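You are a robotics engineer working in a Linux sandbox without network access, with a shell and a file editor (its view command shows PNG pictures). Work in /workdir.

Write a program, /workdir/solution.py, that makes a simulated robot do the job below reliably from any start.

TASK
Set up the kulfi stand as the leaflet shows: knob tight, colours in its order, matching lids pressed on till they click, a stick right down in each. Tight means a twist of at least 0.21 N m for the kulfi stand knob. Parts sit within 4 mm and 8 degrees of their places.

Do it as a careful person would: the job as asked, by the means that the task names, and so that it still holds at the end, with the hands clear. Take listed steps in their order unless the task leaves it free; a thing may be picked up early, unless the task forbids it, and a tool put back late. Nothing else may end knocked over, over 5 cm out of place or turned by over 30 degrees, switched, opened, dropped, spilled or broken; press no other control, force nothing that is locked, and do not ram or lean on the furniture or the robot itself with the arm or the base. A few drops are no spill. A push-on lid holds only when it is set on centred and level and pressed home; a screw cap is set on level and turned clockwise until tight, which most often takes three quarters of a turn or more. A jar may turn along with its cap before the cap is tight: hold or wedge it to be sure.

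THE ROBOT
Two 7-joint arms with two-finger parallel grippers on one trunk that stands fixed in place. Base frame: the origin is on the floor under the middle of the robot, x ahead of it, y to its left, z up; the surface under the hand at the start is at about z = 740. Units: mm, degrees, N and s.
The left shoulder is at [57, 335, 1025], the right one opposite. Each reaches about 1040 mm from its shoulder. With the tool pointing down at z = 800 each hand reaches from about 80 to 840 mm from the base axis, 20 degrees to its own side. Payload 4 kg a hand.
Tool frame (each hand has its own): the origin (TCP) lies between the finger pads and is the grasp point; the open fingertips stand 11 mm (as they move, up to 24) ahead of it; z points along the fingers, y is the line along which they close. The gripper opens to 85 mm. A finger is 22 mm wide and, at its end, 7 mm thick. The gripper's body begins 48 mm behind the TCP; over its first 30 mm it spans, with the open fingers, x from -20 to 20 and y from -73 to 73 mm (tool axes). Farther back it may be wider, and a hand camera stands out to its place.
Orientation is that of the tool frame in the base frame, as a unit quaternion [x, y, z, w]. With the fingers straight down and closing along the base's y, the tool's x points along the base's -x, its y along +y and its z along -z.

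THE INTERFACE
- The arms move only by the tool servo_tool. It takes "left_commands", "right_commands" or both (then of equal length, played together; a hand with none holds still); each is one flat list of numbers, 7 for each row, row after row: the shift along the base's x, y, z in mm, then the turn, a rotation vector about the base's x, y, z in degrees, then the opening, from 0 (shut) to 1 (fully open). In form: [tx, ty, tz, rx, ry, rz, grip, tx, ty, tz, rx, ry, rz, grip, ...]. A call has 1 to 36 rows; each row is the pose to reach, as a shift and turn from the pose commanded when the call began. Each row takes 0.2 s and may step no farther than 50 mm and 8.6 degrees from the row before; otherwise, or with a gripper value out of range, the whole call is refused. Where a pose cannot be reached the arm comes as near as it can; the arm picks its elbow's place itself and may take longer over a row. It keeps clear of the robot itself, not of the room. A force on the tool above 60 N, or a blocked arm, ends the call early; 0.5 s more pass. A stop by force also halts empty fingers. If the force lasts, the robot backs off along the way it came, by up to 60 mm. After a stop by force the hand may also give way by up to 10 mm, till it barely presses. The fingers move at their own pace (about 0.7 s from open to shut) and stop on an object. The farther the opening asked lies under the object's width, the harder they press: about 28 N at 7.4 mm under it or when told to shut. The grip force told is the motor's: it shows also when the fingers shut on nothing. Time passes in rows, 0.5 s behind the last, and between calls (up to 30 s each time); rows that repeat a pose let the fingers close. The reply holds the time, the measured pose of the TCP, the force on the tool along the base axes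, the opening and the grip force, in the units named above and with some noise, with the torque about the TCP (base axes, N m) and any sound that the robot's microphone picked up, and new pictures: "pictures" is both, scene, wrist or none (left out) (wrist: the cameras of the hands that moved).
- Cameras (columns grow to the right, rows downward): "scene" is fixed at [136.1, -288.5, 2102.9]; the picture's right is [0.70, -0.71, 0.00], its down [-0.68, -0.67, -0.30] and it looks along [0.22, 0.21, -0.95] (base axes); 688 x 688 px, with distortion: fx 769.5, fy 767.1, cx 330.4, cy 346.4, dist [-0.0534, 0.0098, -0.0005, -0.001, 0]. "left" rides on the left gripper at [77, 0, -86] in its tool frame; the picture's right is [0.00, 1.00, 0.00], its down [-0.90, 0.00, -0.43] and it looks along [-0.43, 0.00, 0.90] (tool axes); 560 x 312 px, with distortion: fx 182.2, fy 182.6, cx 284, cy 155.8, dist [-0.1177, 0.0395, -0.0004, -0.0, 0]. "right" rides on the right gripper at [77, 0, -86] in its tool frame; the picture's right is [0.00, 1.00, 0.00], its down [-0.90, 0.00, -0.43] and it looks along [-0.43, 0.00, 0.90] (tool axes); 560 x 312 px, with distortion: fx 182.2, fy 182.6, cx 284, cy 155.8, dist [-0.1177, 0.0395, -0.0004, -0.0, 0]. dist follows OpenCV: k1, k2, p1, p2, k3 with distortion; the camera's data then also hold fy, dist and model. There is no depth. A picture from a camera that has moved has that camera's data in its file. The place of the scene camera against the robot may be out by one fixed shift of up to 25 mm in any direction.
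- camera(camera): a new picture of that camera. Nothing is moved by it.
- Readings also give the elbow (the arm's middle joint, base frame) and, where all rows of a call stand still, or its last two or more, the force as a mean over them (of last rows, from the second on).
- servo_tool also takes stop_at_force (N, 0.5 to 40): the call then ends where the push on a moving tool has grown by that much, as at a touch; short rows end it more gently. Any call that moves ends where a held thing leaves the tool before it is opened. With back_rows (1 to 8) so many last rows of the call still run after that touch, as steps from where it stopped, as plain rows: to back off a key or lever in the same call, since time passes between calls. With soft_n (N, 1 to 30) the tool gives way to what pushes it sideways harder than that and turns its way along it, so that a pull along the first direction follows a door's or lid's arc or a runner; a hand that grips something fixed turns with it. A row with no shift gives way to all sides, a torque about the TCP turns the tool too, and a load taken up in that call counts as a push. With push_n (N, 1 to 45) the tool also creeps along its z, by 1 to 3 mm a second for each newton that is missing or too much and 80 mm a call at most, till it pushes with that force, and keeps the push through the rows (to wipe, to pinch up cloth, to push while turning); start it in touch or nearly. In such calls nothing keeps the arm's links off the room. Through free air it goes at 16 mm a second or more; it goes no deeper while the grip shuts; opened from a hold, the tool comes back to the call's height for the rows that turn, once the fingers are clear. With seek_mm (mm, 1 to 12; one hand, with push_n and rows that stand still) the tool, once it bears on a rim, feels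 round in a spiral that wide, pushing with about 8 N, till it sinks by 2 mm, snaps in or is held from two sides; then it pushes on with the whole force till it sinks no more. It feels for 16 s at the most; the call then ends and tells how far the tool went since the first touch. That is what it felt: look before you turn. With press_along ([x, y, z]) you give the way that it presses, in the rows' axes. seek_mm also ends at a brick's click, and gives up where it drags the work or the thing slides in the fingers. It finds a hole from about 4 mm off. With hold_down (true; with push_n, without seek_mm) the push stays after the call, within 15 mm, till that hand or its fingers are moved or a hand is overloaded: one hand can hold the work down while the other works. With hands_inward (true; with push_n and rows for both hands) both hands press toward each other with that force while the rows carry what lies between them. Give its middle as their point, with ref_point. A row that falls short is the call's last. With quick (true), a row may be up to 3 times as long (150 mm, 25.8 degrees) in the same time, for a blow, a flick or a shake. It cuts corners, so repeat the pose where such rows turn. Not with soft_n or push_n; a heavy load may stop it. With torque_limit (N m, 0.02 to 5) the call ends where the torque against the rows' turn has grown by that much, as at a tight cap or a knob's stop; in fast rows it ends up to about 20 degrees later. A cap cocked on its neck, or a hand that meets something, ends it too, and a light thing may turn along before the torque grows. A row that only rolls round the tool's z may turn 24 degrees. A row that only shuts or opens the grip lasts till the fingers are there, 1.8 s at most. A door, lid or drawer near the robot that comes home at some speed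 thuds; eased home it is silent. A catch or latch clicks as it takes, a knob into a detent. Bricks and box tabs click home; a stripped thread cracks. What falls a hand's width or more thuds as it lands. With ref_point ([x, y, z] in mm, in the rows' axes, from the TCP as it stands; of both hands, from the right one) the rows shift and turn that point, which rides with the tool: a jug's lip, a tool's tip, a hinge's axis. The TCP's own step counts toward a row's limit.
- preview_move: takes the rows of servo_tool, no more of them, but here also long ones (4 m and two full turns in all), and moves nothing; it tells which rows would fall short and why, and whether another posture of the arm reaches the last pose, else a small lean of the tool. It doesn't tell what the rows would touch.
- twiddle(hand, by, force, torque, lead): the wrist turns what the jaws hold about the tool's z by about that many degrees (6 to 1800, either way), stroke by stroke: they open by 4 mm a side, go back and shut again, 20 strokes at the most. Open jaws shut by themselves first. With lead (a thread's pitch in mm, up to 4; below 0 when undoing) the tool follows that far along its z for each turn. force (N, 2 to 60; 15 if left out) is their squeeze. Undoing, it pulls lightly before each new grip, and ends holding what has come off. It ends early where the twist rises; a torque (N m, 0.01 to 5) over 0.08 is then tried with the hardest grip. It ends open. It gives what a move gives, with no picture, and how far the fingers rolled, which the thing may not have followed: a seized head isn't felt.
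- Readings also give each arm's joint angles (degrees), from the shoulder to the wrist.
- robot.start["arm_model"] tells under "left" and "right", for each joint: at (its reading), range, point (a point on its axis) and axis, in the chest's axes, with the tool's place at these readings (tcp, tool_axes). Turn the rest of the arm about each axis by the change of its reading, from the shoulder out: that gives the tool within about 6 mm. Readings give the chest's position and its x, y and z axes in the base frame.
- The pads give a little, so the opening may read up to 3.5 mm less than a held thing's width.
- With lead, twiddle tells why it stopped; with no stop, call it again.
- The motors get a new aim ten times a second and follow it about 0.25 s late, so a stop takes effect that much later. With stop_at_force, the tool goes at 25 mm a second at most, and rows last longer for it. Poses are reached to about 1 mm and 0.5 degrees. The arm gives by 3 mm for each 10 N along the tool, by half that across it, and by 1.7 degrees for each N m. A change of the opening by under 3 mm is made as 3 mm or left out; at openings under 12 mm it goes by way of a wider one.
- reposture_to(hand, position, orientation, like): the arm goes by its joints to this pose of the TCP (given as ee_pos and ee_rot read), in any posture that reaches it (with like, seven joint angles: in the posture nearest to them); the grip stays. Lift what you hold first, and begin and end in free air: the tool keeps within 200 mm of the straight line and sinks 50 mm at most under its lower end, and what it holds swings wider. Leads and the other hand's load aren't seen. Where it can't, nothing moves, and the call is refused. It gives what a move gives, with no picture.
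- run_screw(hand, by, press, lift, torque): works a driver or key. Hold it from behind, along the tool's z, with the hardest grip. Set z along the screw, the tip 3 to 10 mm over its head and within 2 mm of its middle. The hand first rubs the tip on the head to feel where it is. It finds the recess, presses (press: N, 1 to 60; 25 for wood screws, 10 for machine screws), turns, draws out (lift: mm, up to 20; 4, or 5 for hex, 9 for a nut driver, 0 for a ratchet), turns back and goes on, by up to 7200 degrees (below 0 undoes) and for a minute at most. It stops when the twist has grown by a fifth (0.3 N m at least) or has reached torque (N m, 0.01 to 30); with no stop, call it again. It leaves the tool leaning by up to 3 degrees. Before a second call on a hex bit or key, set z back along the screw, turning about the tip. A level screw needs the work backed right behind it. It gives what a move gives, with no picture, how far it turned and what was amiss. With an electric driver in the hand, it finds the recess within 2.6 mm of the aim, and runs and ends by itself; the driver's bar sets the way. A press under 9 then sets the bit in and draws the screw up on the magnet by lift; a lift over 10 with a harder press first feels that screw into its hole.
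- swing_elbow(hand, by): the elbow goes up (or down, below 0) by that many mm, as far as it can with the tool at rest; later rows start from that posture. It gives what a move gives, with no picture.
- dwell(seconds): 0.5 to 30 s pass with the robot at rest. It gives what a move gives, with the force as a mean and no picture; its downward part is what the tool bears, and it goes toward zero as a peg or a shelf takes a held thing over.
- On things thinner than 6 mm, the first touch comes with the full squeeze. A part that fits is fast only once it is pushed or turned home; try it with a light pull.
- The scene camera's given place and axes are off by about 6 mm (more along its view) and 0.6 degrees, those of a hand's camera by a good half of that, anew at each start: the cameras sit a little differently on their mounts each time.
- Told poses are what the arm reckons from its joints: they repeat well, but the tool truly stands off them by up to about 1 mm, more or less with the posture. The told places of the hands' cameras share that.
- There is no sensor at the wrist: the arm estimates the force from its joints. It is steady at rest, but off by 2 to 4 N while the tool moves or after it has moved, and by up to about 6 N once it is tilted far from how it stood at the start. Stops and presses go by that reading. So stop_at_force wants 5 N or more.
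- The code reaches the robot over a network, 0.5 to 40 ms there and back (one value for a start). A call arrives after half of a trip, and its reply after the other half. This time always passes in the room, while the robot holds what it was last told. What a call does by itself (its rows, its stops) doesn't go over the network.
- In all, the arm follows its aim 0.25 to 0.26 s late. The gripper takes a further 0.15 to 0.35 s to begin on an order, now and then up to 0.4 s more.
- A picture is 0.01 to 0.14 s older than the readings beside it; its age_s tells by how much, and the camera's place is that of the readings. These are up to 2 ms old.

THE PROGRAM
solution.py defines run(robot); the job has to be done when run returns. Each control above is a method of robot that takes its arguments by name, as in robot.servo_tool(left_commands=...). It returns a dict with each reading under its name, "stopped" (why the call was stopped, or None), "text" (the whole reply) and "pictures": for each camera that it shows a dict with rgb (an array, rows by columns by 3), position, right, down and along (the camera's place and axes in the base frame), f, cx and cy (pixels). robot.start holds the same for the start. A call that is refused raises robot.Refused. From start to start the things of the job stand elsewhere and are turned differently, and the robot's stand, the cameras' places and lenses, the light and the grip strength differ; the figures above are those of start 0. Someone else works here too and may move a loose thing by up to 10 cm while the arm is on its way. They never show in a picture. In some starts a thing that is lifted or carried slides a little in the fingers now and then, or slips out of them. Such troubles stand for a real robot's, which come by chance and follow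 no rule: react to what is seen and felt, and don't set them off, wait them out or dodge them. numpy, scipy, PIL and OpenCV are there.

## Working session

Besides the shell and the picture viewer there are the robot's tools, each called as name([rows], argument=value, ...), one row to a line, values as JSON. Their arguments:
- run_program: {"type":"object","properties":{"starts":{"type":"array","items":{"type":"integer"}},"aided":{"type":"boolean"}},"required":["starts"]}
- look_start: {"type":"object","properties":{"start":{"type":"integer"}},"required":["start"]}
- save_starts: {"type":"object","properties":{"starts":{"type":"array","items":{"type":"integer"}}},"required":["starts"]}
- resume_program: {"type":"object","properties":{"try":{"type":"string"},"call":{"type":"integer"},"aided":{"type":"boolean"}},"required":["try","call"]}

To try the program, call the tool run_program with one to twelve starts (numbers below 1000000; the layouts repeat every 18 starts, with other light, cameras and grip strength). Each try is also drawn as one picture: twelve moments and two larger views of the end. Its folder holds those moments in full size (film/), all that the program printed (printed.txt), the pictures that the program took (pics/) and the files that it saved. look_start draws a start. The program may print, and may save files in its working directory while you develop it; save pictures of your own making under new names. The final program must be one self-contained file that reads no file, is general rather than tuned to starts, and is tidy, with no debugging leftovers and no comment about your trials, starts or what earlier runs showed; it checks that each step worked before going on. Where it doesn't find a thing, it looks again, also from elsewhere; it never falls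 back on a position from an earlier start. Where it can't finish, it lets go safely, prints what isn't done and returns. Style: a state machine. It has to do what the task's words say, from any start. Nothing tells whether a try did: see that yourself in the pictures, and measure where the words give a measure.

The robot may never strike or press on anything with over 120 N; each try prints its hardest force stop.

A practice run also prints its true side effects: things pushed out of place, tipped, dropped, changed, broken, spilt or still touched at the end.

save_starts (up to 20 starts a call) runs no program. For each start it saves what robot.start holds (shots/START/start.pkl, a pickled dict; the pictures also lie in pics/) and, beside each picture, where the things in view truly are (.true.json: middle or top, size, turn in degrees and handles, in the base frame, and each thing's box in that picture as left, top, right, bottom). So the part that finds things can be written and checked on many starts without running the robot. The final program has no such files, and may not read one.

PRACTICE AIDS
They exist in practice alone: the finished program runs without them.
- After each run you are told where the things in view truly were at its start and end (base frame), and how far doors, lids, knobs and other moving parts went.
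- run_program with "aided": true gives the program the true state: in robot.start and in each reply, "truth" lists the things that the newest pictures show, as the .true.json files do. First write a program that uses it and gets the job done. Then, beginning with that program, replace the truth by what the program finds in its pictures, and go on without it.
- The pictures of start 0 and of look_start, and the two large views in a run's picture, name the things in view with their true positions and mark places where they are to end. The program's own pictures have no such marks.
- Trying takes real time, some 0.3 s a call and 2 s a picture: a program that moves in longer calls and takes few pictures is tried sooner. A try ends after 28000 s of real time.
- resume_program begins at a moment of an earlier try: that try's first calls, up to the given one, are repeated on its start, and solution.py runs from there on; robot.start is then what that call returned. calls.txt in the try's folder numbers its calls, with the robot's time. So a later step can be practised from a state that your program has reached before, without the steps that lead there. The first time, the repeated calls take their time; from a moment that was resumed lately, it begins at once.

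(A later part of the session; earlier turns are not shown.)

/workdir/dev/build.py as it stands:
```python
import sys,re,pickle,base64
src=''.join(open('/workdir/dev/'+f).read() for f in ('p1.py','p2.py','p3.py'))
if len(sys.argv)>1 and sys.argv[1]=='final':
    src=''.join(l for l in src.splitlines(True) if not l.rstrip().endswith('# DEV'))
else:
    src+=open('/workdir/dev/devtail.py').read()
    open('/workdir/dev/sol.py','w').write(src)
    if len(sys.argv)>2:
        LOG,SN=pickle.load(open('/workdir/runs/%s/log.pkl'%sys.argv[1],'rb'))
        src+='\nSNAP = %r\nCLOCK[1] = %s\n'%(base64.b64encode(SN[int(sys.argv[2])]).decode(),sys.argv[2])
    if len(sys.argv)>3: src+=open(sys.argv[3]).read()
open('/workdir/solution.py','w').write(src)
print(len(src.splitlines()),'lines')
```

View /tmp/a.png

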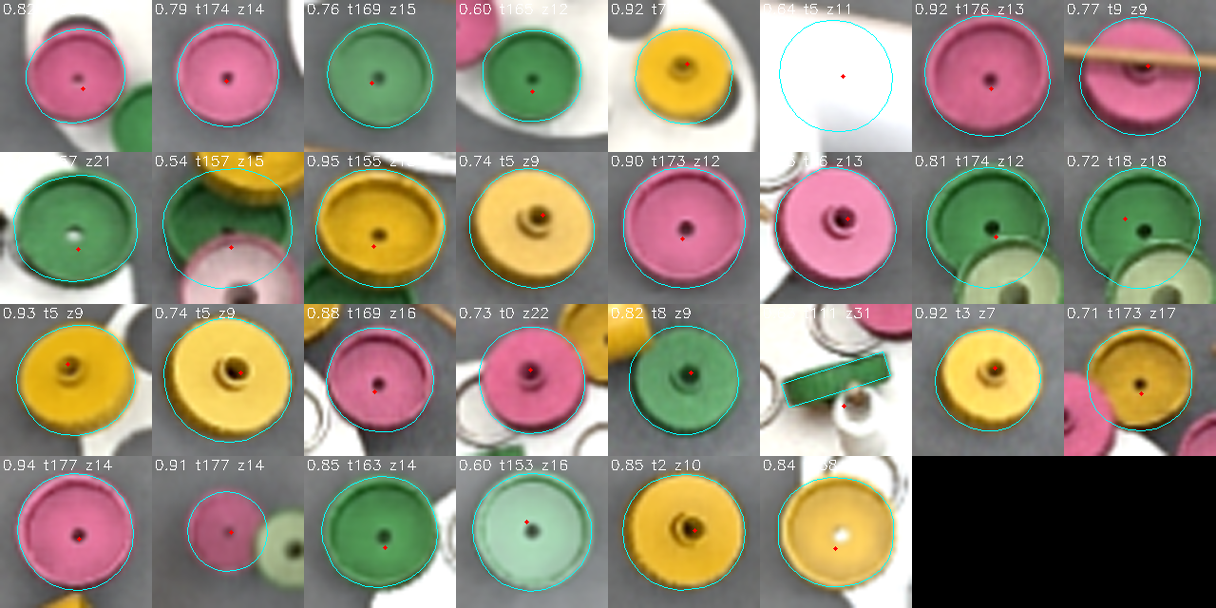

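```bash
cd /workdir/dev; wc -l p1.py p2.py p3.py devtail.py build.py; cat p1.py
```

```text
  584 p1.py
  193 p2.py
  638 p3.py
   77 devtail.py
   13 build.py
 1505 total
"""Sets up the kulfi stand as its leaflet shows.

A state machine runs through the leaflet's steps: plate, knob, moulds, lids, sticks. Each part is
found afresh just before it is taken, is measured in the fingers, and is checked once it is set.
A part that goes missing is hunted for, and one that lies askew is set upright before it is used.
Lengths are in mm, angles in degrees, forces in N, torques in N m.
"""
import copy
import itertools
import math
from collections import Counter
from dataclasses import dataclass, field, replace
from enum import Enum, auto

import cv2
import numpy as np
from scipy.spatial.transform import Rotation

# ---------------------------------------------------------------------------------------------
# The parts


@dataclass(frozen=True)
class Kind:
    name: str
    profile: tuple      # circles (height over the foot, radius) that span the shape
    width: float = 0    # between the pads
    pinch: float = 0    # height over the foot at which the pads take it
    bite: float = 0     # how far the fingertips reach past that height
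    lean: float = 0     # how far the hand may lean with it
    entry: float = 0    # height of its foot over the table where it may first touch the stand
    seat: float = 0     # the same once it is set
    rests: tuple = ()   # tilts at which it may be let go on the table, each with a cost
    marks: tuple = ()   # rings (height, radius, side they show to, look, weight) that tell top from bottom

    @property
    def height(self):
        return self.profile[-1][0]

    @property
    def radius(self):
        return max(radius for _, radius in self.profile)

    @property
    def size(self):
        return math.hypot(self.radius, self.height / 2)


STAND = Kind('stand', ((8, 87.6),))
PLATE = Kind('plate', ((4, 87.9),), width=28.3, pinch=12, bite=4.5, lean=15, entry=81, seat=52, rests=((0, 0),))
KNOB = Kind('knob', ((0, 8), (8, 15.7), (26, 15.7)), width=31.4, pinch=18, bite=8, entry=81, seat=68,
            rests=((0, 0), (10, 2), (90, 12), (105, 15)), marks=((0, 5, -1, 'brass', 0.6),))
MOULD = Kind('mould', ((0, 13), (73, 21), (85, 21)), width=42, pinch=82, bite=17, lean=25, entry=56, seat=8,
             rests=((0, 0), (84, 12)))
LID = Kind('lid', ((0, 24.4), (11, 24.2)), width=48.8, pinch=7, bite=4.5, lean=20, entry=93, seat=83,
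           rests=((0, 0), (25, 1), (45, 2), (60, 5), (90, 15)),
           marks=((18, 1, 1, 'hole', 0.25), (9, 1, -1, 'hole', 0.25), (15, 3, 0, None, 0.15)))
STICK = Kind('stick', ((0, 2.7), (130, 2.7)), width=5.6, pinch=118, bite=12, lean=40, entry=102, seat=24,
             rests=((90, 10), (70, 12), (50, 15)))

TABLE = 740.0
UP = np.array([0.0, 0.0, 1.0])
UPRIGHT = Rotation.identity()
HOLE_CIRCLE, HOLE_RADIUS = 62.0, 18.3
RACK_LENGTH, RACK_WIDTH, RACK_TOP, RACK_PITCH = 240.0, 50.0, TABLE + 40, 40.0

# Hue range, and the weights of red, green and blue that bring out an edge against grey or white.
TINTS = {'pink': ((-45, 6), (1, -1, 0)),
         'green': ((62, 170), (-0.7, 1, -0.3)),
         'yellow': ((29, 58), (0.5, 0.5, -1)),
         'wood': ((6, 29), (1, -0.3, -0.7)),
         'cane': ((25, 44), (1, -0.3, -0.7)),
         'brass': ((15, 65), (0.5, 0.5, -1))}
COLOURS = ('pink', 'green', 'yellow')
TABLE_GREY = 110


def bearing(angle):
    """Level unit vectors at these angles."""
    angle = np.radians(angle)
    return np.stack([np.cos(angle), np.sin(angle), np.zeros_like(angle)], axis=-1)


def wrap(angle, period=360.0):
    return (angle + period / 2) % period - period / 2


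def unit(vectors):
    return vectors / (np.linalg.norm(vectors, axis=-1, keepdims=True) + 1e-9)


def yawed(angle):
    return Rotation.from_euler('z', angle, degrees=True)


def hull_points(profile, count=60):
    ring = bearing(np.arange(count) * 360 / count)
    return np.vstack([height * UP + radius * ring for height, radius in profile])


def tip_reach(opening):
    """How far the fingertips stand ahead of the TCP."""
    return math.sqrt(57.15 ** 2 - (opening / 2 - 4.925) ** 2) - 32.045


def finger_thickness(behind_tip):
    return np.interp(behind_tip, (0, 30, 55), (7.5, 9, 31))


# ---------------------------------------------------------------------------------------------
# Seeing


class Camera:
    """A camera's mount on its carrier (a tool, or the base), and the correction found for it."""

    def __init__(self, picture, origin=np.zeros(3), turn=UPRIGHT):
        axes = np.column_stack([picture['right'], picture['down'], picture['along']])
        self.place = turn.inv().apply(np.array(picture['position']) - origin)
        self.axes = turn.inv() * Rotation.from_matrix(axes)
        self.correct(np.zeros(6))

    def correct(self, correction):
        self.correction = correction
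        self.true_place = self.place + correction[:3]
        self.true_axes = (Rotation.from_rotvec(correction[3:], degrees=True) * self.axes).as_matrix()


class View:
    """One picture, with the geometry to project the room into it."""

    def __init__(self, picture, camera, origin=np.zeros(3), turn=UPRIGHT, opening=None):
        self.camera, self.origin, self.turn, self.opening = camera, origin, turn.as_matrix(), opening
        self.focal = np.array([picture['f'], picture.get('fy', picture['f'])])
        self.centre = np.array([picture['cx'], picture['cy']])
        self.distortion = picture.get('dist', (0, 0, 0, 0, 0))
        self.rgb = self.balance(np.asarray(picture['rgb'], np.float32))
        self.size = np.array(self.rgb.shape[1::-1])
        self.hidden = np.zeros(self.rgb.shape[:2], np.uint8)
        self.cache = {}

    @staticmethod
    def balance(rgb):
        """Scales the channels so that the commonest dull colour, the table's, is a middle grey."""
        pixels = cv2.blur(rgb, (5, 5))[::4, ::4].reshape(-1, 3)
        top, low = pixels.max(1), pixels.min(1)
        dull = pixels[(top > 50) & (top < 190) & (top - low < 0.3 * top)]
        if len(dull) < 200:
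            return rgb
        level = np.median(dull.mean(1))
        cast = np.median(dull / dull.mean(1, keepdims=True), axis=0)
        return (rgb / cast * (TABLE_GREY / level)).astype(np.float32)

    @property
    def eye(self):
        return self.origin + self.turn @ self.camera.true_place

    def project(self, points):
        local = (points - self.eye) @ (self.turn @ self.camera.true_axes)
        depth = np.maximum(local[..., 2], 1.0)
        x, y = np.clip(local[..., 0] / depth, -3, 3), np.clip(local[..., 1] / depth, -3, 3)
        k1, k2, p1, p2, k3 = self.distortion
        r2 = x * x + y * y
        radial = 1 + r2 * (k1 + r2 * (k2 + r2 * k3))
        bent = np.stack([x * radial + 2 * p1 * x * y + p2 * (r2 + 2 * x * x),
                         y * radial + p1 * (r2 + 2 * y * y) + 2 * p2 * x * y], axis=-1)
        return bent * self.focal + self.centre

    def onto_level(self, pixels, height):
        """Where the rays of these pixels meet a level plane."""
        matrix = np.array([[self.focal[0], 0, self.centre[0]], [0, self.focal[1], self.centre[1]], [0, 0, 1]])
        flat = cv2.undistortPointsIter(np.asarray(pixels, float).reshape(-1, 1, 2), matrix,
                                       np.array(self.distortion, float), None, None, (3, 30, 1e-8))[:, 0]
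        rays = np.c_[flat, np.ones(len(flat))] @ (self.turn @ self.camera.true_axes).T
        return self.eye + rays * ((height - self.eye[2]) / np.minimum(rays[:, 2], -1e-3))[:, None]

    def hiding(self, bodies, margin=2):
        """The same view, less what these convex bodies cover and a margin of some pixels."""
        view = copy.copy(self)
        view.hidden = self.hidden.copy()
        for points in bodies:
            outline = cv2.convexHull(np.round(self.project(points)).astype(np.int32))
            cv2.fillConvexPoly(view.hidden, outline, 1)
            cv2.polylines(view.hidden, [outline], True, 1, 2 * margin)
        return view

    def sees(self, points):
        """Whether the points lie in the picture, and neither in a hidden part nor behind the gripper."""
        pixels = self.project(points)
        seen = ((pixels > 2) & (pixels < self.size - 3)).all(-1)
        seen &= sample(self.hidden, pixels, cv2.INTER_NEAREST) == 0
        if self.opening is None:
            return seen
        eye = self.camera.true_place
        rays = (points - self.origin) @ self.turn - eye
        for face in (12, -12):
            share = (face - eye[0]) / np.minimum(rays[..., 0], -1e-3)
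            across = np.abs(eye[1] + share * rays[..., 1]) - self.opening / 2
            behind = tip_reach(self.opening) - eye[2] - share * rays[..., 2]
            finger = (behind > -2) & (across > -2) & (across < finger_thickness(behind) + 4)
            seen &= ~((share < 1) & (finger | (behind > 55)))
        return seen

    def likeness(self, look):
        """An image that is about 1 or more on things of this look, and about 0 on the table."""
        if look not in self.cache:
            light = np.log((self.rgb.mean(2) + 10) / (TABLE_GREY + 10)) / 0.3
            if look in TINTS:
                smooth = cv2.GaussianBlur(self.rgb, (0, 0), 0.7)
                hue, saturation, value = cv2.split(cv2.cvtColor(smooth, cv2.COLOR_RGB2HSV))
                first, last = TINTS[look][0]
                inside = (last - first) / 2 - np.abs(wrap(hue - (first + last) / 2))
                dull = 0.1 if look in ('pink', 'green', 'wood') else 0.2
                image = (np.clip(inside / 6 + 0.5, 0, 1) * np.clip((saturation - dull) / 0.2, 0, 1)
                         * np.clip((value - 15) / 15, 0, 1))
                if look in ('cane', 'brass'):
                    image *= np.clip(light + 1.7, 0, 1)
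            elif look == 'hole':
                image = np.abs(light - cv2.medianBlur(cv2.medianBlur(light, 5), 5)) / 1.5
            elif look == 'black':
                image = np.log((TABLE_GREY + 10) / (self.rgb.max(2) + 10)) / 0.3
            else:
                image = light if look == 'light' else -light
            self.cache[look] = image.astype(np.float32)
        return self.cache[look]

    def patches(self, look, width):
        """The likeness, within 0 and 1, of patches that are not much wider than so many mm."""
        if (look, width) not in self.cache:
            image = self.likeness('black' if look == 'dark' else look)
            side = int((1.7 * width + 8) * self.focal[0] / (self.eye[2] - TABLE)) | 1
            image = np.minimum(image, cv2.morphologyEx(image, cv2.MORPH_TOPHAT, np.ones((side, side))))
            self.cache[look, width] = np.clip(image - {'light': 1, 'dark': 0.4}.get(look, 0), 0, 1)
        return self.cache[look, width]

    def edge_image(self, look):
        weights = TINTS[look][1] if look in TINTS else np.full(3, 1 / 3 if look == 'light' else -1 / 3)
        return self.rgb @ np.array(weights, np.float32)


def sample(image, pixels, method=cv2.INTER_LINEAR):
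    flat = pixels.reshape(-1, 2).astype(np.float32)
    padded = np.vstack([flat, np.zeros((-len(flat) % 1024 or 1024, 2), np.float32)]).reshape(-1, 1024, 2)
    values = cv2.remap(image, padded, None, method, borderMode=cv2.BORDER_REPLICATE)
    return values.ravel()[:len(flat)].reshape(pixels.shape[:-1])


def outline_match(view, profile, look, feet):
    """For each place, the shares of an upright thing's outline that are borne out and that are in view."""
    heights, radii = np.array(profile, float).T
    ring = bearing(np.arange(24) * 15.0)
    drop = np.maximum(view.eye[2] - feet[:, None, None, 2] - heights, 1.0)
    outermost = ((((feet - view.eye) @ ring.T)[..., None] + radii) / drop).argmax(-1)
    centres = feet[:, None] + heights[outermost][..., None] * UP
    pixel = np.linalg.norm(feet - view.eye, axis=1)[:, None, None] / view.focal[0]
    band, radius = np.maximum(1.3 * pixel, 2.0), radii[outermost][..., None]
    image = view.likeness(look)
    inner = np.maximum(*(sample(image, view.project(centres + (radius - share * band) * ring)) for share in (0.4, 1)))
    outer = sample(image, view.project(centres + (radius + 1.3 * band) * ring))
    if look == 'dark':
        outer = np.maximum(outer, -outer - 1)
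    seen = view.sees(centres + radius * ring)
    return np.array([(np.clip(inner - outer, -1, 1) * seen).mean(1), seen.mean(1)])


def grid(centre, half_x, half_y, step):
    xs, ys = np.meshgrid(np.arange(-half_x, half_x + 1e-6, step), np.arange(-half_y, half_y + 1e-6, step))
    return centre + np.stack([xs.ravel(), ys.ravel(), np.zeros(xs.size)], axis=1)


def search(views, profile, look, feet, count=1):
    """The places that the views agree on, as (match, foot), the best first."""
    def match(places):
        borne_out, in_view = sum(outline_match(view, profile, look, places) for view in views)
        return borne_out / np.maximum(in_view, 0.5 + 0.25 * len(views))

    height, radius = profile[-1]
    if look in TINTS:
        probes = feet[:, None] + height * UP + 0.7 * radius * bearing(np.arange(4) * 90.0)
        votes = sum(sample(view.likeness(look), view.project(probes)).mean(1) > 0.3 for view in views)
        feet = feet[votes >= (len(views) + 2) // 3]
    found = []
    matches = match(feet) if len(feet) else np.zeros(0)
    while len(feet) and len(found) < count + 2:
        nearby = grid(feet[matches.argmax()], 4, 4, 1)
        fine = match(nearby)
        found.append((fine.max(), nearby[fine.argmax()]))
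        apart = np.linalg.norm(feet - found[-1][1], axis=1) > 1.6 * radius
        feet, matches = feet[apart], matches[apart]
    return sorted(found, key=lambda entry: -entry[0])[:count]


def hull_match(view, image, bodies, inside, outside):
    """For convex bodies, the shares of the outline that the image bears out and that are in view.

    The image is probed so many pixels inside and outside of the outline.
    """
    rows, pixels = np.arange(len(bodies))[:, None], view.project(bodies)
    corners = (pixels @ bearing(np.arange(25) * 15.0)[:, :2].T).argmax(1)
    sides = np.diff(pixels[rows, corners], axis=1)
    lengths = np.linalg.norm(sides, axis=-1) + 1e-9
    run = np.cumsum(lengths, axis=1)
    stations = run[:, -1:] * (np.arange(40) + 0.5) / 40
    side = (run[:, None] < stations[..., None]).sum(-1)
    share = ((run[rows, side] - stations) / lengths[rows, side])[..., None]
    on = bodies[rows, corners[rows, side]] * share + bodies[rows, corners[rows, side + 1]] * (1 - share)
    at, normals = view.project(on), unit(sides[rows, side][..., ::-1] * (1, -1))
    contrast = sample(image, at - inside * normals) - 0.75 * sample(image, at + outside * normals)
    seen = view.sees(on)
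    return np.array([(contrast * seen).mean(1), seen.mean(1)])


def pose_match(views, kind, look, middles, axes, marks=()):
    """How well the views bear out the outline, and the marks, of a thing with each of these middles and axes."""
    across = unit(np.cross(axes, (0.6, 0.48, 0.64)))
    frames = np.stack([across, np.cross(axes, across), axes], axis=1)

    def placed(profile, count):
        return middles[:, None] + (hull_points(profile, count) - kind.height / 2 * UP) @ frames

    bodies, borne_out, in_view = placed(kind.profile, 8 if kind is STICK else 20), 0, 0
    bleed = 0.6 if look in COLOURS else 0
    for view in views:
        shares = hull_match(view, view.patches(look, 2 * kind.radius), bodies, 1.1 - bleed, 1.3 + bleed)
        borne_out, in_view = borne_out + shares[0], in_view + shares[1]
        for height, radius, side, mark, weight in marks:
            ring = placed(((height, radius),), 6)
            shown = view.sees(ring).mean(1) * (side * (unit(view.eye - middles) * axes).sum(1) > -0.1)
            there = np.clip(sample(view.likeness(mark or look), view.project(ring)), 0, 1).mean(1)
            borne_out += weight * shown * (there - 0.35)
    return borne_out / np.maximum(in_view, 0.4 + 0.35 * len(views))


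def seed_points(views, kind, look, centre, reach, rng):
    """Points over the table, within reach of a centre, that have this look in most views, and in how many."""
    images = [view.patches(look, 2 * kind.radius) for view in views]
    points = [centre[None]]
    for view, image in zip(views, images):
        pixels = np.argwhere((image > 0.5) & (view.hidden == 0))[:, ::-1]
        if len(pixels):
            points.append(view.onto_level(rng.choice(pixels, 60000), TABLE + 3 + 165 * rng.random(60000) ** 2))
    points = np.vstack(points)
    points = points[(np.abs(points - centre)[:, :2] < reach).all(1)]
    seen = np.array([view.sees(points) for view in views])
    alike = [sample(cv2.dilate(image, None), view.project(points)) > 0.5 for view, image in zip(views, images)]
    votes = (seen & alike).sum(0)
    agreed = votes > 0.65 * seen.sum(0)
    return points[agreed], votes[agreed]


def settle(views, kind, look, seeds, rng):
    """The pose among the seeds that suits the views best: (match, middle, axis).

    Guesses are bred in separate broods, one for each rough direction of the axis.
    """
    directions = np.vstack([UP, -UP, bearing(np.arange(8) * 45.0)])
    first, second = rng.choice(seeds, (2, 4000))
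    axes = unit(second - first + rng.normal(0, 0.4 * kind.radius, first.shape))
    broods = np.argsort(-directions @ axes.T, axis=1)[:, :300:3]
    middles, axes = (first + second)[broods] / 2, axes[broods]
    heights, radii = np.array(kind.profile, float).T
    for generation, spread in enumerate(np.geomspace(12, 1, 16)):
        if kind is KNOB:    # too round to show its tilt, but it always stands or lies
            axes = unit(np.where(np.abs(axes[..., 2:]) > 0.7, axes * UP, axes * (1, 1, 0)))
        middles = np.clip(middles, seeds.min(0) - kind.size / 2, seeds.max(0) + kind.size / 2)
        lowest = (axes[..., 2:] * (heights - kind.height / 2) - np.hypot(axes[..., :1], axes[..., 1:2]) * radii).min(-1)
        middles[..., 2] = np.maximum(middles[..., 2], TABLE - lowest)
        matches = pose_match(views, kind, look, middles.reshape(-1, 3), axes.reshape(-1, 3), kind.marks).reshape(-1, 100)
        fittest = np.argsort(-matches.max(1))[:max(len(directions) - generation, 3), None]
        parents = fittest, np.tile(np.argsort(-matches, axis=1)[fittest[:, 0], :10], 10)
        middles, axes = middles[parents], axes[parents]
        sizes = spread * rng.random((len(axes), 100, 1)) ** 2 * (np.arange(100) >= 10)[:, None]
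        middles += sizes * (rng.normal(size=axes.shape) + rng.normal(size=sizes.shape) * axes * kind.height / 50)
        axes = unit(axes + sizes * rng.normal(size=axes.shape) / kind.size)
    return pose_match(views, kind, look, middles[0, :1], axes[0, :1])[0], middles[0, 0], axes[0, 0]


def find_strays(views, kind, look, centre, reach, count):
    """Things of this kind that lie anyhow within reach of a centre, as (match, middle, axis), the best first."""
    rng = np.random.default_rng(0)
    seeds, votes = seed_points(views, kind, look, centre, reach, rng)
    found = []
    while len(seeds) > 5 and len(found) < count:
        some = rng.permutation(np.unique(np.round(seeds / 6), axis=0, return_index=True)[1])[:1500]
        crowd = np.exp(-((seeds[some, None] - seeds[some]) ** 2).sum(-1) / kind.size ** 2) @ votes[some] ** 3.0
        near = np.linalg.norm(seeds - seeds[some[crowd.argmax()]], axis=1) < kind.size + 15
        found.append(settle(views, kind, look, seeds[near], rng))
        seeds, votes = seeds[~near], votes[~near]
    return sorted(found, key=lambda entry: -entry[0])


def find_edges(view, points, look, reach):
    """Along the outline of the points' hull: (outline points, edge pixels, outward normals, count in view)."""
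    pixels = view.project(points)
    corners = cv2.convexHull(pixels.astype(np.float32), returnPoints=False)[:, 0]
    corners = np.r_[corners, corners[0]]
    sides = np.diff(pixels[corners], axis=0)
    lengths = np.linalg.norm(sides, axis=1) + 1e-9
    run = np.r_[0, np.cumsum(lengths)]
    stations = np.arange(0.5, run[-1], max(1.5, run[-1] / 150))
    side = np.searchsorted(run, stations) - 1
    share = ((stations - run[side]) / lengths[side])[:, None]
    on = points[corners[side]] * (1 - share) + points[corners[side + 1]] * share
    at = view.project(on)
    normals = sides[side][:, ::-1] * (1, -1) / lengths[side][:, None]
    normals *= np.sign(((at - pixels.mean(0)) * normals).sum(1))[:, None]
    steps = np.arange(-reach - 1, reach + 1.01, 0.25)
    across = sample(view.edge_image(look), at[:, None] + steps[:, None] * normals[:, None], cv2.INTER_CUBIC)
    across = (np.roll(across, 1, axis=0) + across + np.roll(across, -1, axis=0)) / 3
    fall = across[:, :-8] - across[:, 8:]
    best = fall.argmax(1)
    seen = view.sees(on)
    good = seen & (best > 0) & (best < fall.shape[1] - 1) & (fall.max(1) > 5.5)
    rows, best = np.flatnonzero(good), best[good]
    before, peak, after = (fall[rows, best + k] for k in (-1, 0, 1))
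    offsets = steps[4:][best] + 0.125 * (before - after) / (before - 2 * peak + after - 1e-6)
    return on[good], at[good] + offsets[:, None] * normals[good], normals[good], seen.sum()


def solve(misfit, values, spreads, tolerance):
    """Robust least squares on a misfit in pixels; each value is held to zero by its spread."""
    free = np.flatnonzero(spreads)
    stiffness = 1 / spreads[free] ** 2
    for _ in range(6):
        residual = misfit(values)
        slopes = np.column_stack([(misfit(values + 0.01 * np.eye(len(values))[k]) - residual) / 0.01 for k in free])
        weighted = slopes.T / (1 + (residual / tolerance) ** 2)
        values = values.copy()
        values[free] -= np.linalg.solve(weighted @ slopes + np.diag(stiffness),
                                        weighted @ residual + stiffness * values[free])
    return values, misfit(values)


@dataclass
class Fit:
    place: np.ndarray
    turn: Rotation
    support: float      # share of the outline in view that lies on an edge
    growth: float       # pixels by which the outline looks wider than the model


def fit_outline(views, points, look, place, turn=UPRIGHT, shift=(20, 20, 0), tilt=(0, 0, 0), reach=4.0,
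                frame=UPRIGHT, camera=None):
    """Lays a convex body on the edges in the views.

    shift and tilt tell how freely it moves along and about the frame's axes. A camera that is
    named has its mount corrected along with it.
    """
    spreads = np.r_[shift, tilt, 0.4, (4, 4, 4, 0.45, 0.45, 0.45) if camera else np.zeros(6)]
    values = np.r_[np.zeros(7), camera.correction if camera else np.zeros(6)]

    def pose(trial):
        if camera:
            camera.correct(trial[7:])
        return place + frame.apply(trial[:3]), Rotation.from_rotvec(frame.apply(trial[3:6]), degrees=True) * turn

    def misfit(trial):
        at, turned = pose(trial)
        return np.concatenate([((view.project(at + body @ turned.as_matrix().T) - pixels) * normals).sum(1) + trial[6]
                               for view, body, pixels, normals in edges])

    for span in (reach, max(reach / 2, 2.0), 2.0):
        at, turned = pose(values)
        edges, in_view = [], 0
        for view in views:
            on, pixels, normals, count = find_edges(view, at + turned.apply(points), look, span)
            edges.append((view, (on - at) @ turned.as_matrix(), pixels, normals))
            in_view += count
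        if sum(len(entry[1]) for entry in edges) < 12:
            return Fit(place, turn, 0.0, 0.0)
        values, residual = solve(misfit, values, spreads, span / 4)
    return Fit(*pose(values), np.sum(np.abs(residual) < 0.8) / in_view, values[6])


def pattern_yaw(views, centre, circles):
    """The turn, within a sixth of a circle, of six like rings (height, radius) round the centre."""
    yaws = np.arange(0, 60, 0.5)
    ring = bearing(np.arange(24) * 15.0)
    middles = centre * (1, 1, 0) + HOLE_CIRCLE * bearing(yaws[:, None, None] + 60 * np.arange(6)[:, None])
    strength = np.zeros(len(yaws))
    for view, (height, radius) in itertools.product(views, circles):
        band = 0.8 * np.linalg.norm(centre - view.eye) / view.focal[0]
        inner, outer = (sample(view.likeness('light'), view.project(middles + height * UP + (radius + side) * ring))
                        for side in (-band, band))
        seen = view.sees(middles + height * UP + radius * ring)
        strength += (np.tanh(np.abs(inner - outer) * 1.5) * seen).sum((1, 2)) / np.maximum(seen.sum((1, 2)), 24)
    offsets = wrap(yaws - yaws[strength.argmax()], 60)
    weights = np.maximum(strength - 0.3 * strength.max() - 0.7 * np.median(strength), 0) * (np.abs(offsets) < 8) + 1e-9
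    return yaws[strength.argmax()] + offsets @ weights / weights.sum()


def find_discs(views, feet):
    """The stand and the plate, told apart by the plate's holes: {kind: foot}."""
    ring = HOLE_CIRCLE * bearing(np.arange(72) * 5.0) + 5 * UP
    discs = {}
    for match, foot in search(views, STAND.profile, 'light', feet, count=2):
        if match < 0.5:
            continue
        light = np.concatenate([sample(view.likeness('light'), view.project(foot + ring))[view.sees(foot + ring)]
                                - sample(view.likeness('light'), view.project(foot + ring * (1.37, 1.37, 1))).mean()
                                for view in views])
        discs.setdefault(PLATE if np.mean(light < -1) > 0.33 else STAND, foot)
    return discs


def align(view, seen_at, true_at):
    """Corrects a fixed camera so that what it saw at some places falls on their true places."""
    pixels = view.project(np.array(seen_at))

    def misfit(correction):
        view.camera.correct(correction)
        return (view.project(np.array(true_at)) - pixels).ravel() * 3

    solve(misfit, view.camera.correction, np.array([20, 20, 15, 0.5, 0.5, 0.5]), 100)


RACK_FACE = np.array([(x * RACK_LENGTH / 2, y * RACK_WIDTH / 2, 0) for x in (-1, 1) for y in (-1, 1)])


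def find_rack(views, centre):
    """The top face of the stick rack, as a Fit; None if it is not seen."""
    step, half = 3, 690
    places = grid(centre * (1, 1, 0) + RACK_TOP * UP, half, half, step)
    seen = [view.sees(places) for view in views]
    lit = [view.likeness('wood') * np.clip(view.likeness('light') + 1.7, 0, 1) for view in views]
    wood = sum(sample(image, view.project(places)) * mask for view, image, mask in zip(views, lit, seen))
    wood = (wood / np.maximum(sum(seen), 1)).reshape(2 * half // step + 1, -1).astype(np.float32)
    patch = grid(np.zeros(3), 150, 150, step)
    best = (0.0, None, None)
    for yaw in range(0, 180, 4):
        beyond = (np.abs(yawed(-yaw).apply(patch)[:, :2]) - (RACK_LENGTH / 2, RACK_WIDTH / 2)).max(1)
        face, border = beyond < 0, (beyond > 0) & (beyond < 20)
        kernel = (face / face.sum() - border / border.sum()).reshape(101, 101).astype(np.float32)
        match = cv2.filter2D(wood, -1, kernel, borderType=cv2.BORDER_CONSTANT)
        best = max(best, (float(match.max()), int(match.argmax()), yaw), key=lambda entry: entry[0])
    if best[0] < 0.35:
        return None
    return fit_outline(views, RACK_FACE, 'wood', places[best[1]], yawed(best[2]), tilt=(0, 0, 5), reach=5)


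LEAFLET_FACE = np.array([(0.355 * height, y, height) for height in (0, 260) for y in (-210, 210)])


def find_leaflet(views, stand):
    """The corners of the leaflet, which leans back behind the stand."""
    faces = np.vstack([grid(stand + (250, 0, 0), 100, 200, 10)[:, None] + yawed(yaw).apply(LEAFLET_FACE)
                       for yaw in range(-12, 13, 4)])
    return faces[sum(hull_match(view, np.clip(view.likeness('light') - 1, 0, 1), faces, 4, 4)[0] for view in views).argmax()]


def read_leaflet(view):
    """The colours of the leaflet's view from above, clockwise from the far left; None if not legible."""
    spots = []
    for colour in COLOURS:
        _, _, stats, middles = cv2.connectedComponentsWithStats((view.likeness(colour) > 0.6).astype(np.uint8))
        spots += [(colour, middle, area) for (_, _, width, height, area), middle in zip(stats[1:], middles[1:])
                  if 15 < area < 900 and area > 0.5 * width * height]
    if len(spots) < 6:
        return None
    places = view.onto_level([middle for _, middle, _ in spots], TABLE)[:, :2]
    areas = np.array([area for _, _, area in spots])
    best = (0.12, None)
    for first, second in itertools.permutations(range(len(spots)), 2):
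        side = places[second] - places[first]
        if not 12 < np.linalg.norm(side) < 48:
            continue
        for third in np.flatnonzero(np.linalg.norm(places - places[second], axis=1) < 48):
            next_side = places[third] - places[second]
            size = side[1] * next_side[0] - side[0] * next_side[1]
            if size < 0.5 * np.linalg.norm(side) * np.linalg.norm(next_side) + 1:
                continue
            corners = places[first] + np.cumsum([0 * side, side, next_side, next_side - side, -side, -next_side], axis=0)
            distances = np.linalg.norm(corners[:, None] - places, axis=2)
            ring = distances.argmin(1)
            error = distances.min(1).mean() / math.sqrt(size)
            if error < best[0] and areas[ring].max() < 2.5 * areas[ring].min():
                best = (error, ring)
    if best[1] is None:
        return None
    ring = best[1]
    offsets = places[ring] - places[ring].mean(0)
    rightmost = np.argmin(offsets[:, 1] / np.linalg.norm(offsets, axis=1))
    order = tuple(spots[k][0] for k in np.roll(ring, 2 - rightmost))
    return order if all(order.count(colour) == 2 for colour in COLOURS) else None
```

```bash
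cd /workdir/dev; cat p2.py
```

```text
def find_tip(view, pinch, tip):
    """The pixel at which a held stick ends against the bare table; None if it is not seen."""
    start, end = view.project(np.array([pinch + 0.3 * (tip - pinch), tip]))
    length = np.linalg.norm(end - start)
    along = (end - start) / length
    across = along[::-1] * (1, -1)
    runs, sides = np.arange(0, length + 40, 0.25), np.arange(-20, 20.1, 0.25)
    strip = sample(view.edge_image('wood'), start + runs[:, None, None] * along + sides[:, None] * across, cv2.INTER_CUBIC)
    ridge = cv2.GaussianBlur(strip - np.median(strip, axis=1, keepdims=True), (0, 0), sigmaX=3, sigmaY=1)
    column, track = ridge[0].argmax(), []
    for row in ridge:
        first = max(column - 2, 0)
        column = first + row[first:column + 3].argmax()
        track.append(column)
    strength = ridge[np.arange(len(runs)), track]
    faded = np.flatnonzero(strength < 0.3 * np.median(strength[:40]))
    if np.median(strength[:40]) < 8 or not len(faded) or faded[0] < 40:
        return None
    shaft = slice(faded[0] - 36, faded[0] - 14)
    last = np.flatnonzero(strength[:faded[0] + 1] > 0.5 * np.median(strength[shaft]))[-1]
    return start + runs[last] * along + sides[track[shaft]].mean() * across


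# ---------------------------------------------------------------------------------------------
# Moving

FULL_OPENING = 85.0
UPPER_ARM, FOREARM, WRIST_TO_TCP = 420.0, 315.0, 310.0
HEADINGS = np.arange(-220.0, 221.0, 10.0)
OVER_ALL = TABLE + 112      # clear of every part but the sticks
GIVE = 0.75                 # mm of command for each newton of push


class Trouble(Exception):
    """A step did not work as it should."""


def attitude(heading, lean):
    """The tool pointing down, with its camera toward the heading and its fingers leaning that way."""
    return yawed(heading) * Rotation.from_euler('y', -lean, degrees=True) * Rotation.from_quat([1, 0, 0, 0])


@dataclass(frozen=True)
class Pose:
    place: np.ndarray
    heading: float
    lean: float = 0.0

    @property
    def turn(self):
        return attitude(self.heading, self.lean)

    def raised(self, rise):
        return replace(self, place=self.place + rise * UP)

    def at_least(self, height):
        return self.raised(max(height - self.place[2], 0))

    def toward(self, goal, share):
        return Pose(self.place + share * (goal.place - self.place), self.heading + share * (goal.heading - self.heading),
                    self.lean + share * (goal.lean - self.lean))


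def steps_between(start, goal, stride):
    """Poses from start to goal, one a row, with short steps at both ends."""
    rows = max(np.linalg.norm(goal.place - start.place) / stride,
               math.hypot(goal.heading - start.heading, goal.lean - start.lean) / 7.8)
    for count in itertools.count(1):
        steps = np.minimum(np.minimum(np.arange(1, count + 1), np.arange(count, 0, -1)) / 2.5, 1)
        if steps.sum() >= rows:
            return [start.toward(goal, share) for share in np.cumsum(steps) / steps.sum()]


def gripper_points(opening):
    """Points on the fingers, the body and the camera, in the tool frame."""
    fingers = [(x, side * (opening / 2 + share * finger_thickness(behind)), tip_reach(opening) - behind)
               for x in (-11, 0, 11) for side in (-1, 1) for share in (0, 1) for behind in (0, 15, 30, 42, 55)]
    body = [(x, y, -48) for x in (-20, 0, 20) for y in np.linspace(-73, 73, 13)]
    camera = [(x, y, -72) for x in range(30, 101, 14) for y in (-24, -8, 8, 24)]
    return np.array(fingers + body + camera)


def clearance(points, posts):
    """The least gap between each set of points and upright posts (x, y, radius, top)."""
    sideways = np.linalg.norm(points[..., None, :2] - posts[:, :2], axis=-1) - posts[:, 2]
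    return np.maximum(sideways, points[..., None, 2] - posts[:, 3]).min((-1, -2))


class Hand:
    """One arm, with its gripper and its camera."""

    def __init__(self, robot, name):
        self.robot, self.name, self.side = robot, name, 1 if name == 'left' else -1
        self.reply = robot.start
        self.shoulder = np.add(robot.start['chest position'], robot.start['arm_model'][name]['point'][1])
        self.rest = Pose(np.array([380.0, 560.0 * self.side, 1020.0]), 30.0 * self.side)
        self.camera = Camera(robot.start['pictures'][name], self.place, self.turn)
        self.opening = FULL_OPENING

    def reading(self, key):
        return np.array(self.reply[f'{self.name}_{key}'], float)

    @property
    def place(self):
        return self.reading('ee_pos')

    @property
    def turn(self):
        return Rotation.from_quat(self.reading('ee_rot'))

    @property
    def width(self):
        return float(self.reading('gripper_width'))

    @property
    def twist(self):
        """The torque against a clockwise turn."""
        return float(self.reading('moment')[2])

    @property
    def pose(self):
        closing, fingers = self.turn.as_matrix().T[1:]
        ahead = self.azimuth(self.place)
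        heading = ahead + wrap(math.degrees(math.atan2(closing[0], -closing[1])) - ahead)
        return Pose(self.place, heading, math.degrees(math.atan2(fingers @ bearing(heading), -fingers[2])))

    def azimuth(self, place):
        return np.degrees(np.arctan2(place[..., 1] - self.shoulder[1], place[..., 0] - self.shoulder[0]))

    def strain(self, places, axes):
        """How hard it is to reach these places with the fingers along these axes; 0 is easy, 10 too hard."""
        wrists = places - WRIST_TO_TCP * axes - self.shoulder
        span = np.linalg.norm(wrists, axis=-1)
        bend = np.arccos(np.clip((span ** 2 + FOREARM ** 2 - UPPER_ARM ** 2) / (2 * span * FOREARM), -1, 1))
        outward = (axes * bearing(self.azimuth(wrists + self.shoulder))).sum(-1)
        flex = np.degrees(np.arcsin(wrists[..., 2] / span) - bend - np.arctan2(axes[..., 2], outward))
        return 10 * np.maximum.reduce([(span - 660) / 65, (310 - span) / 55, (30 - flex) / 18, 0 * span]) ** 2

    def send(self, rows, **options):
        """Plays rows of shift, turn and opening, all in mm and degrees."""
        rows = np.array(rows, float)
        self.opening = rows[-1, 6]
        rows[:, 6] = np.clip(rows[:, 6] / FULL_OPENING, 0, 1)
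        self.reply = self.robot.servo_tool(**{f'{self.name}_commands': rows.ravel().tolist()}, **options)
        return self.reply

    def follow(self, *goals, opening=None, stride=45.0, **options):
        """Goes through the poses in straight lines, and comes to rest; tells whether nothing stopped it."""
        opening = self.opening if opening is None else opening
        path = [self.pose]
        for goal in goals:
            path += steps_between(path[-1], goal, stride) + [goal]
        start, place, turn = path.pop(0), self.place, self.turn
        while path:
            chunk = list(itertools.takewhile(lambda pose: abs(pose.heading - start.heading) < 160, path[:36]))
            self.send([[*(pose.place - place), *(pose.turn * turn.inv()).as_rotvec(degrees=True), opening]
                       for pose in chunk], **options)
            if self.reply['stopped']:
                return False
            start, path = chunk[-1], path[len(chunk):]
            place, turn = start.place, start.turn
        return True

    def feel_down(self, goal, slack=0.0, force=8.0, stride=5.0):
        """Lowers the tool till it meets something twice, or is within slack of the goal; gives the height left."""
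        for _ in range(5):
            before = self.place[2]
            if self.follow(goal, stride=stride, stop_at_force=force):
                break
            if before - self.place[2] < 1.5 or self.place[2] - goal.place[2] < slack:
                break
        return self.place[2] - goal.place[2]

    def press(self, force):
        """Pushes down with about this force, and eases off again; tells whether something clicked."""
        depths = GIVE * force * np.array([0.4, 0.7, 0.9, 1, 1, 1, 0.5, 0])
        self.send([[0, 0, -depth, 0, 0, 0, self.opening] for depth in depths])
        return 'snap' in str(self.reply.get('heard'))

    def grip(self, opening):
        self.send([[0, 0, 0, 0, 0, 0, opening]])

    def view(self):
        picture = self.robot.camera(camera=self.name)['pictures'][self.name]
        return View(picture, self.camera, self.place, self.turn, self.width)

    def unfold(self):
        """Takes the resting pose with the elbow up and the wrist joints in mid-range."""
        self.reply = self.robot.reposture_to(hand=self.name, position=self.rest.place.tolist(),
                                             orientation=self.rest.turn.as_quat().tolist(),
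                                             like=[-30 * self.side, 20, 0, 95, 0, 70, 0])
```

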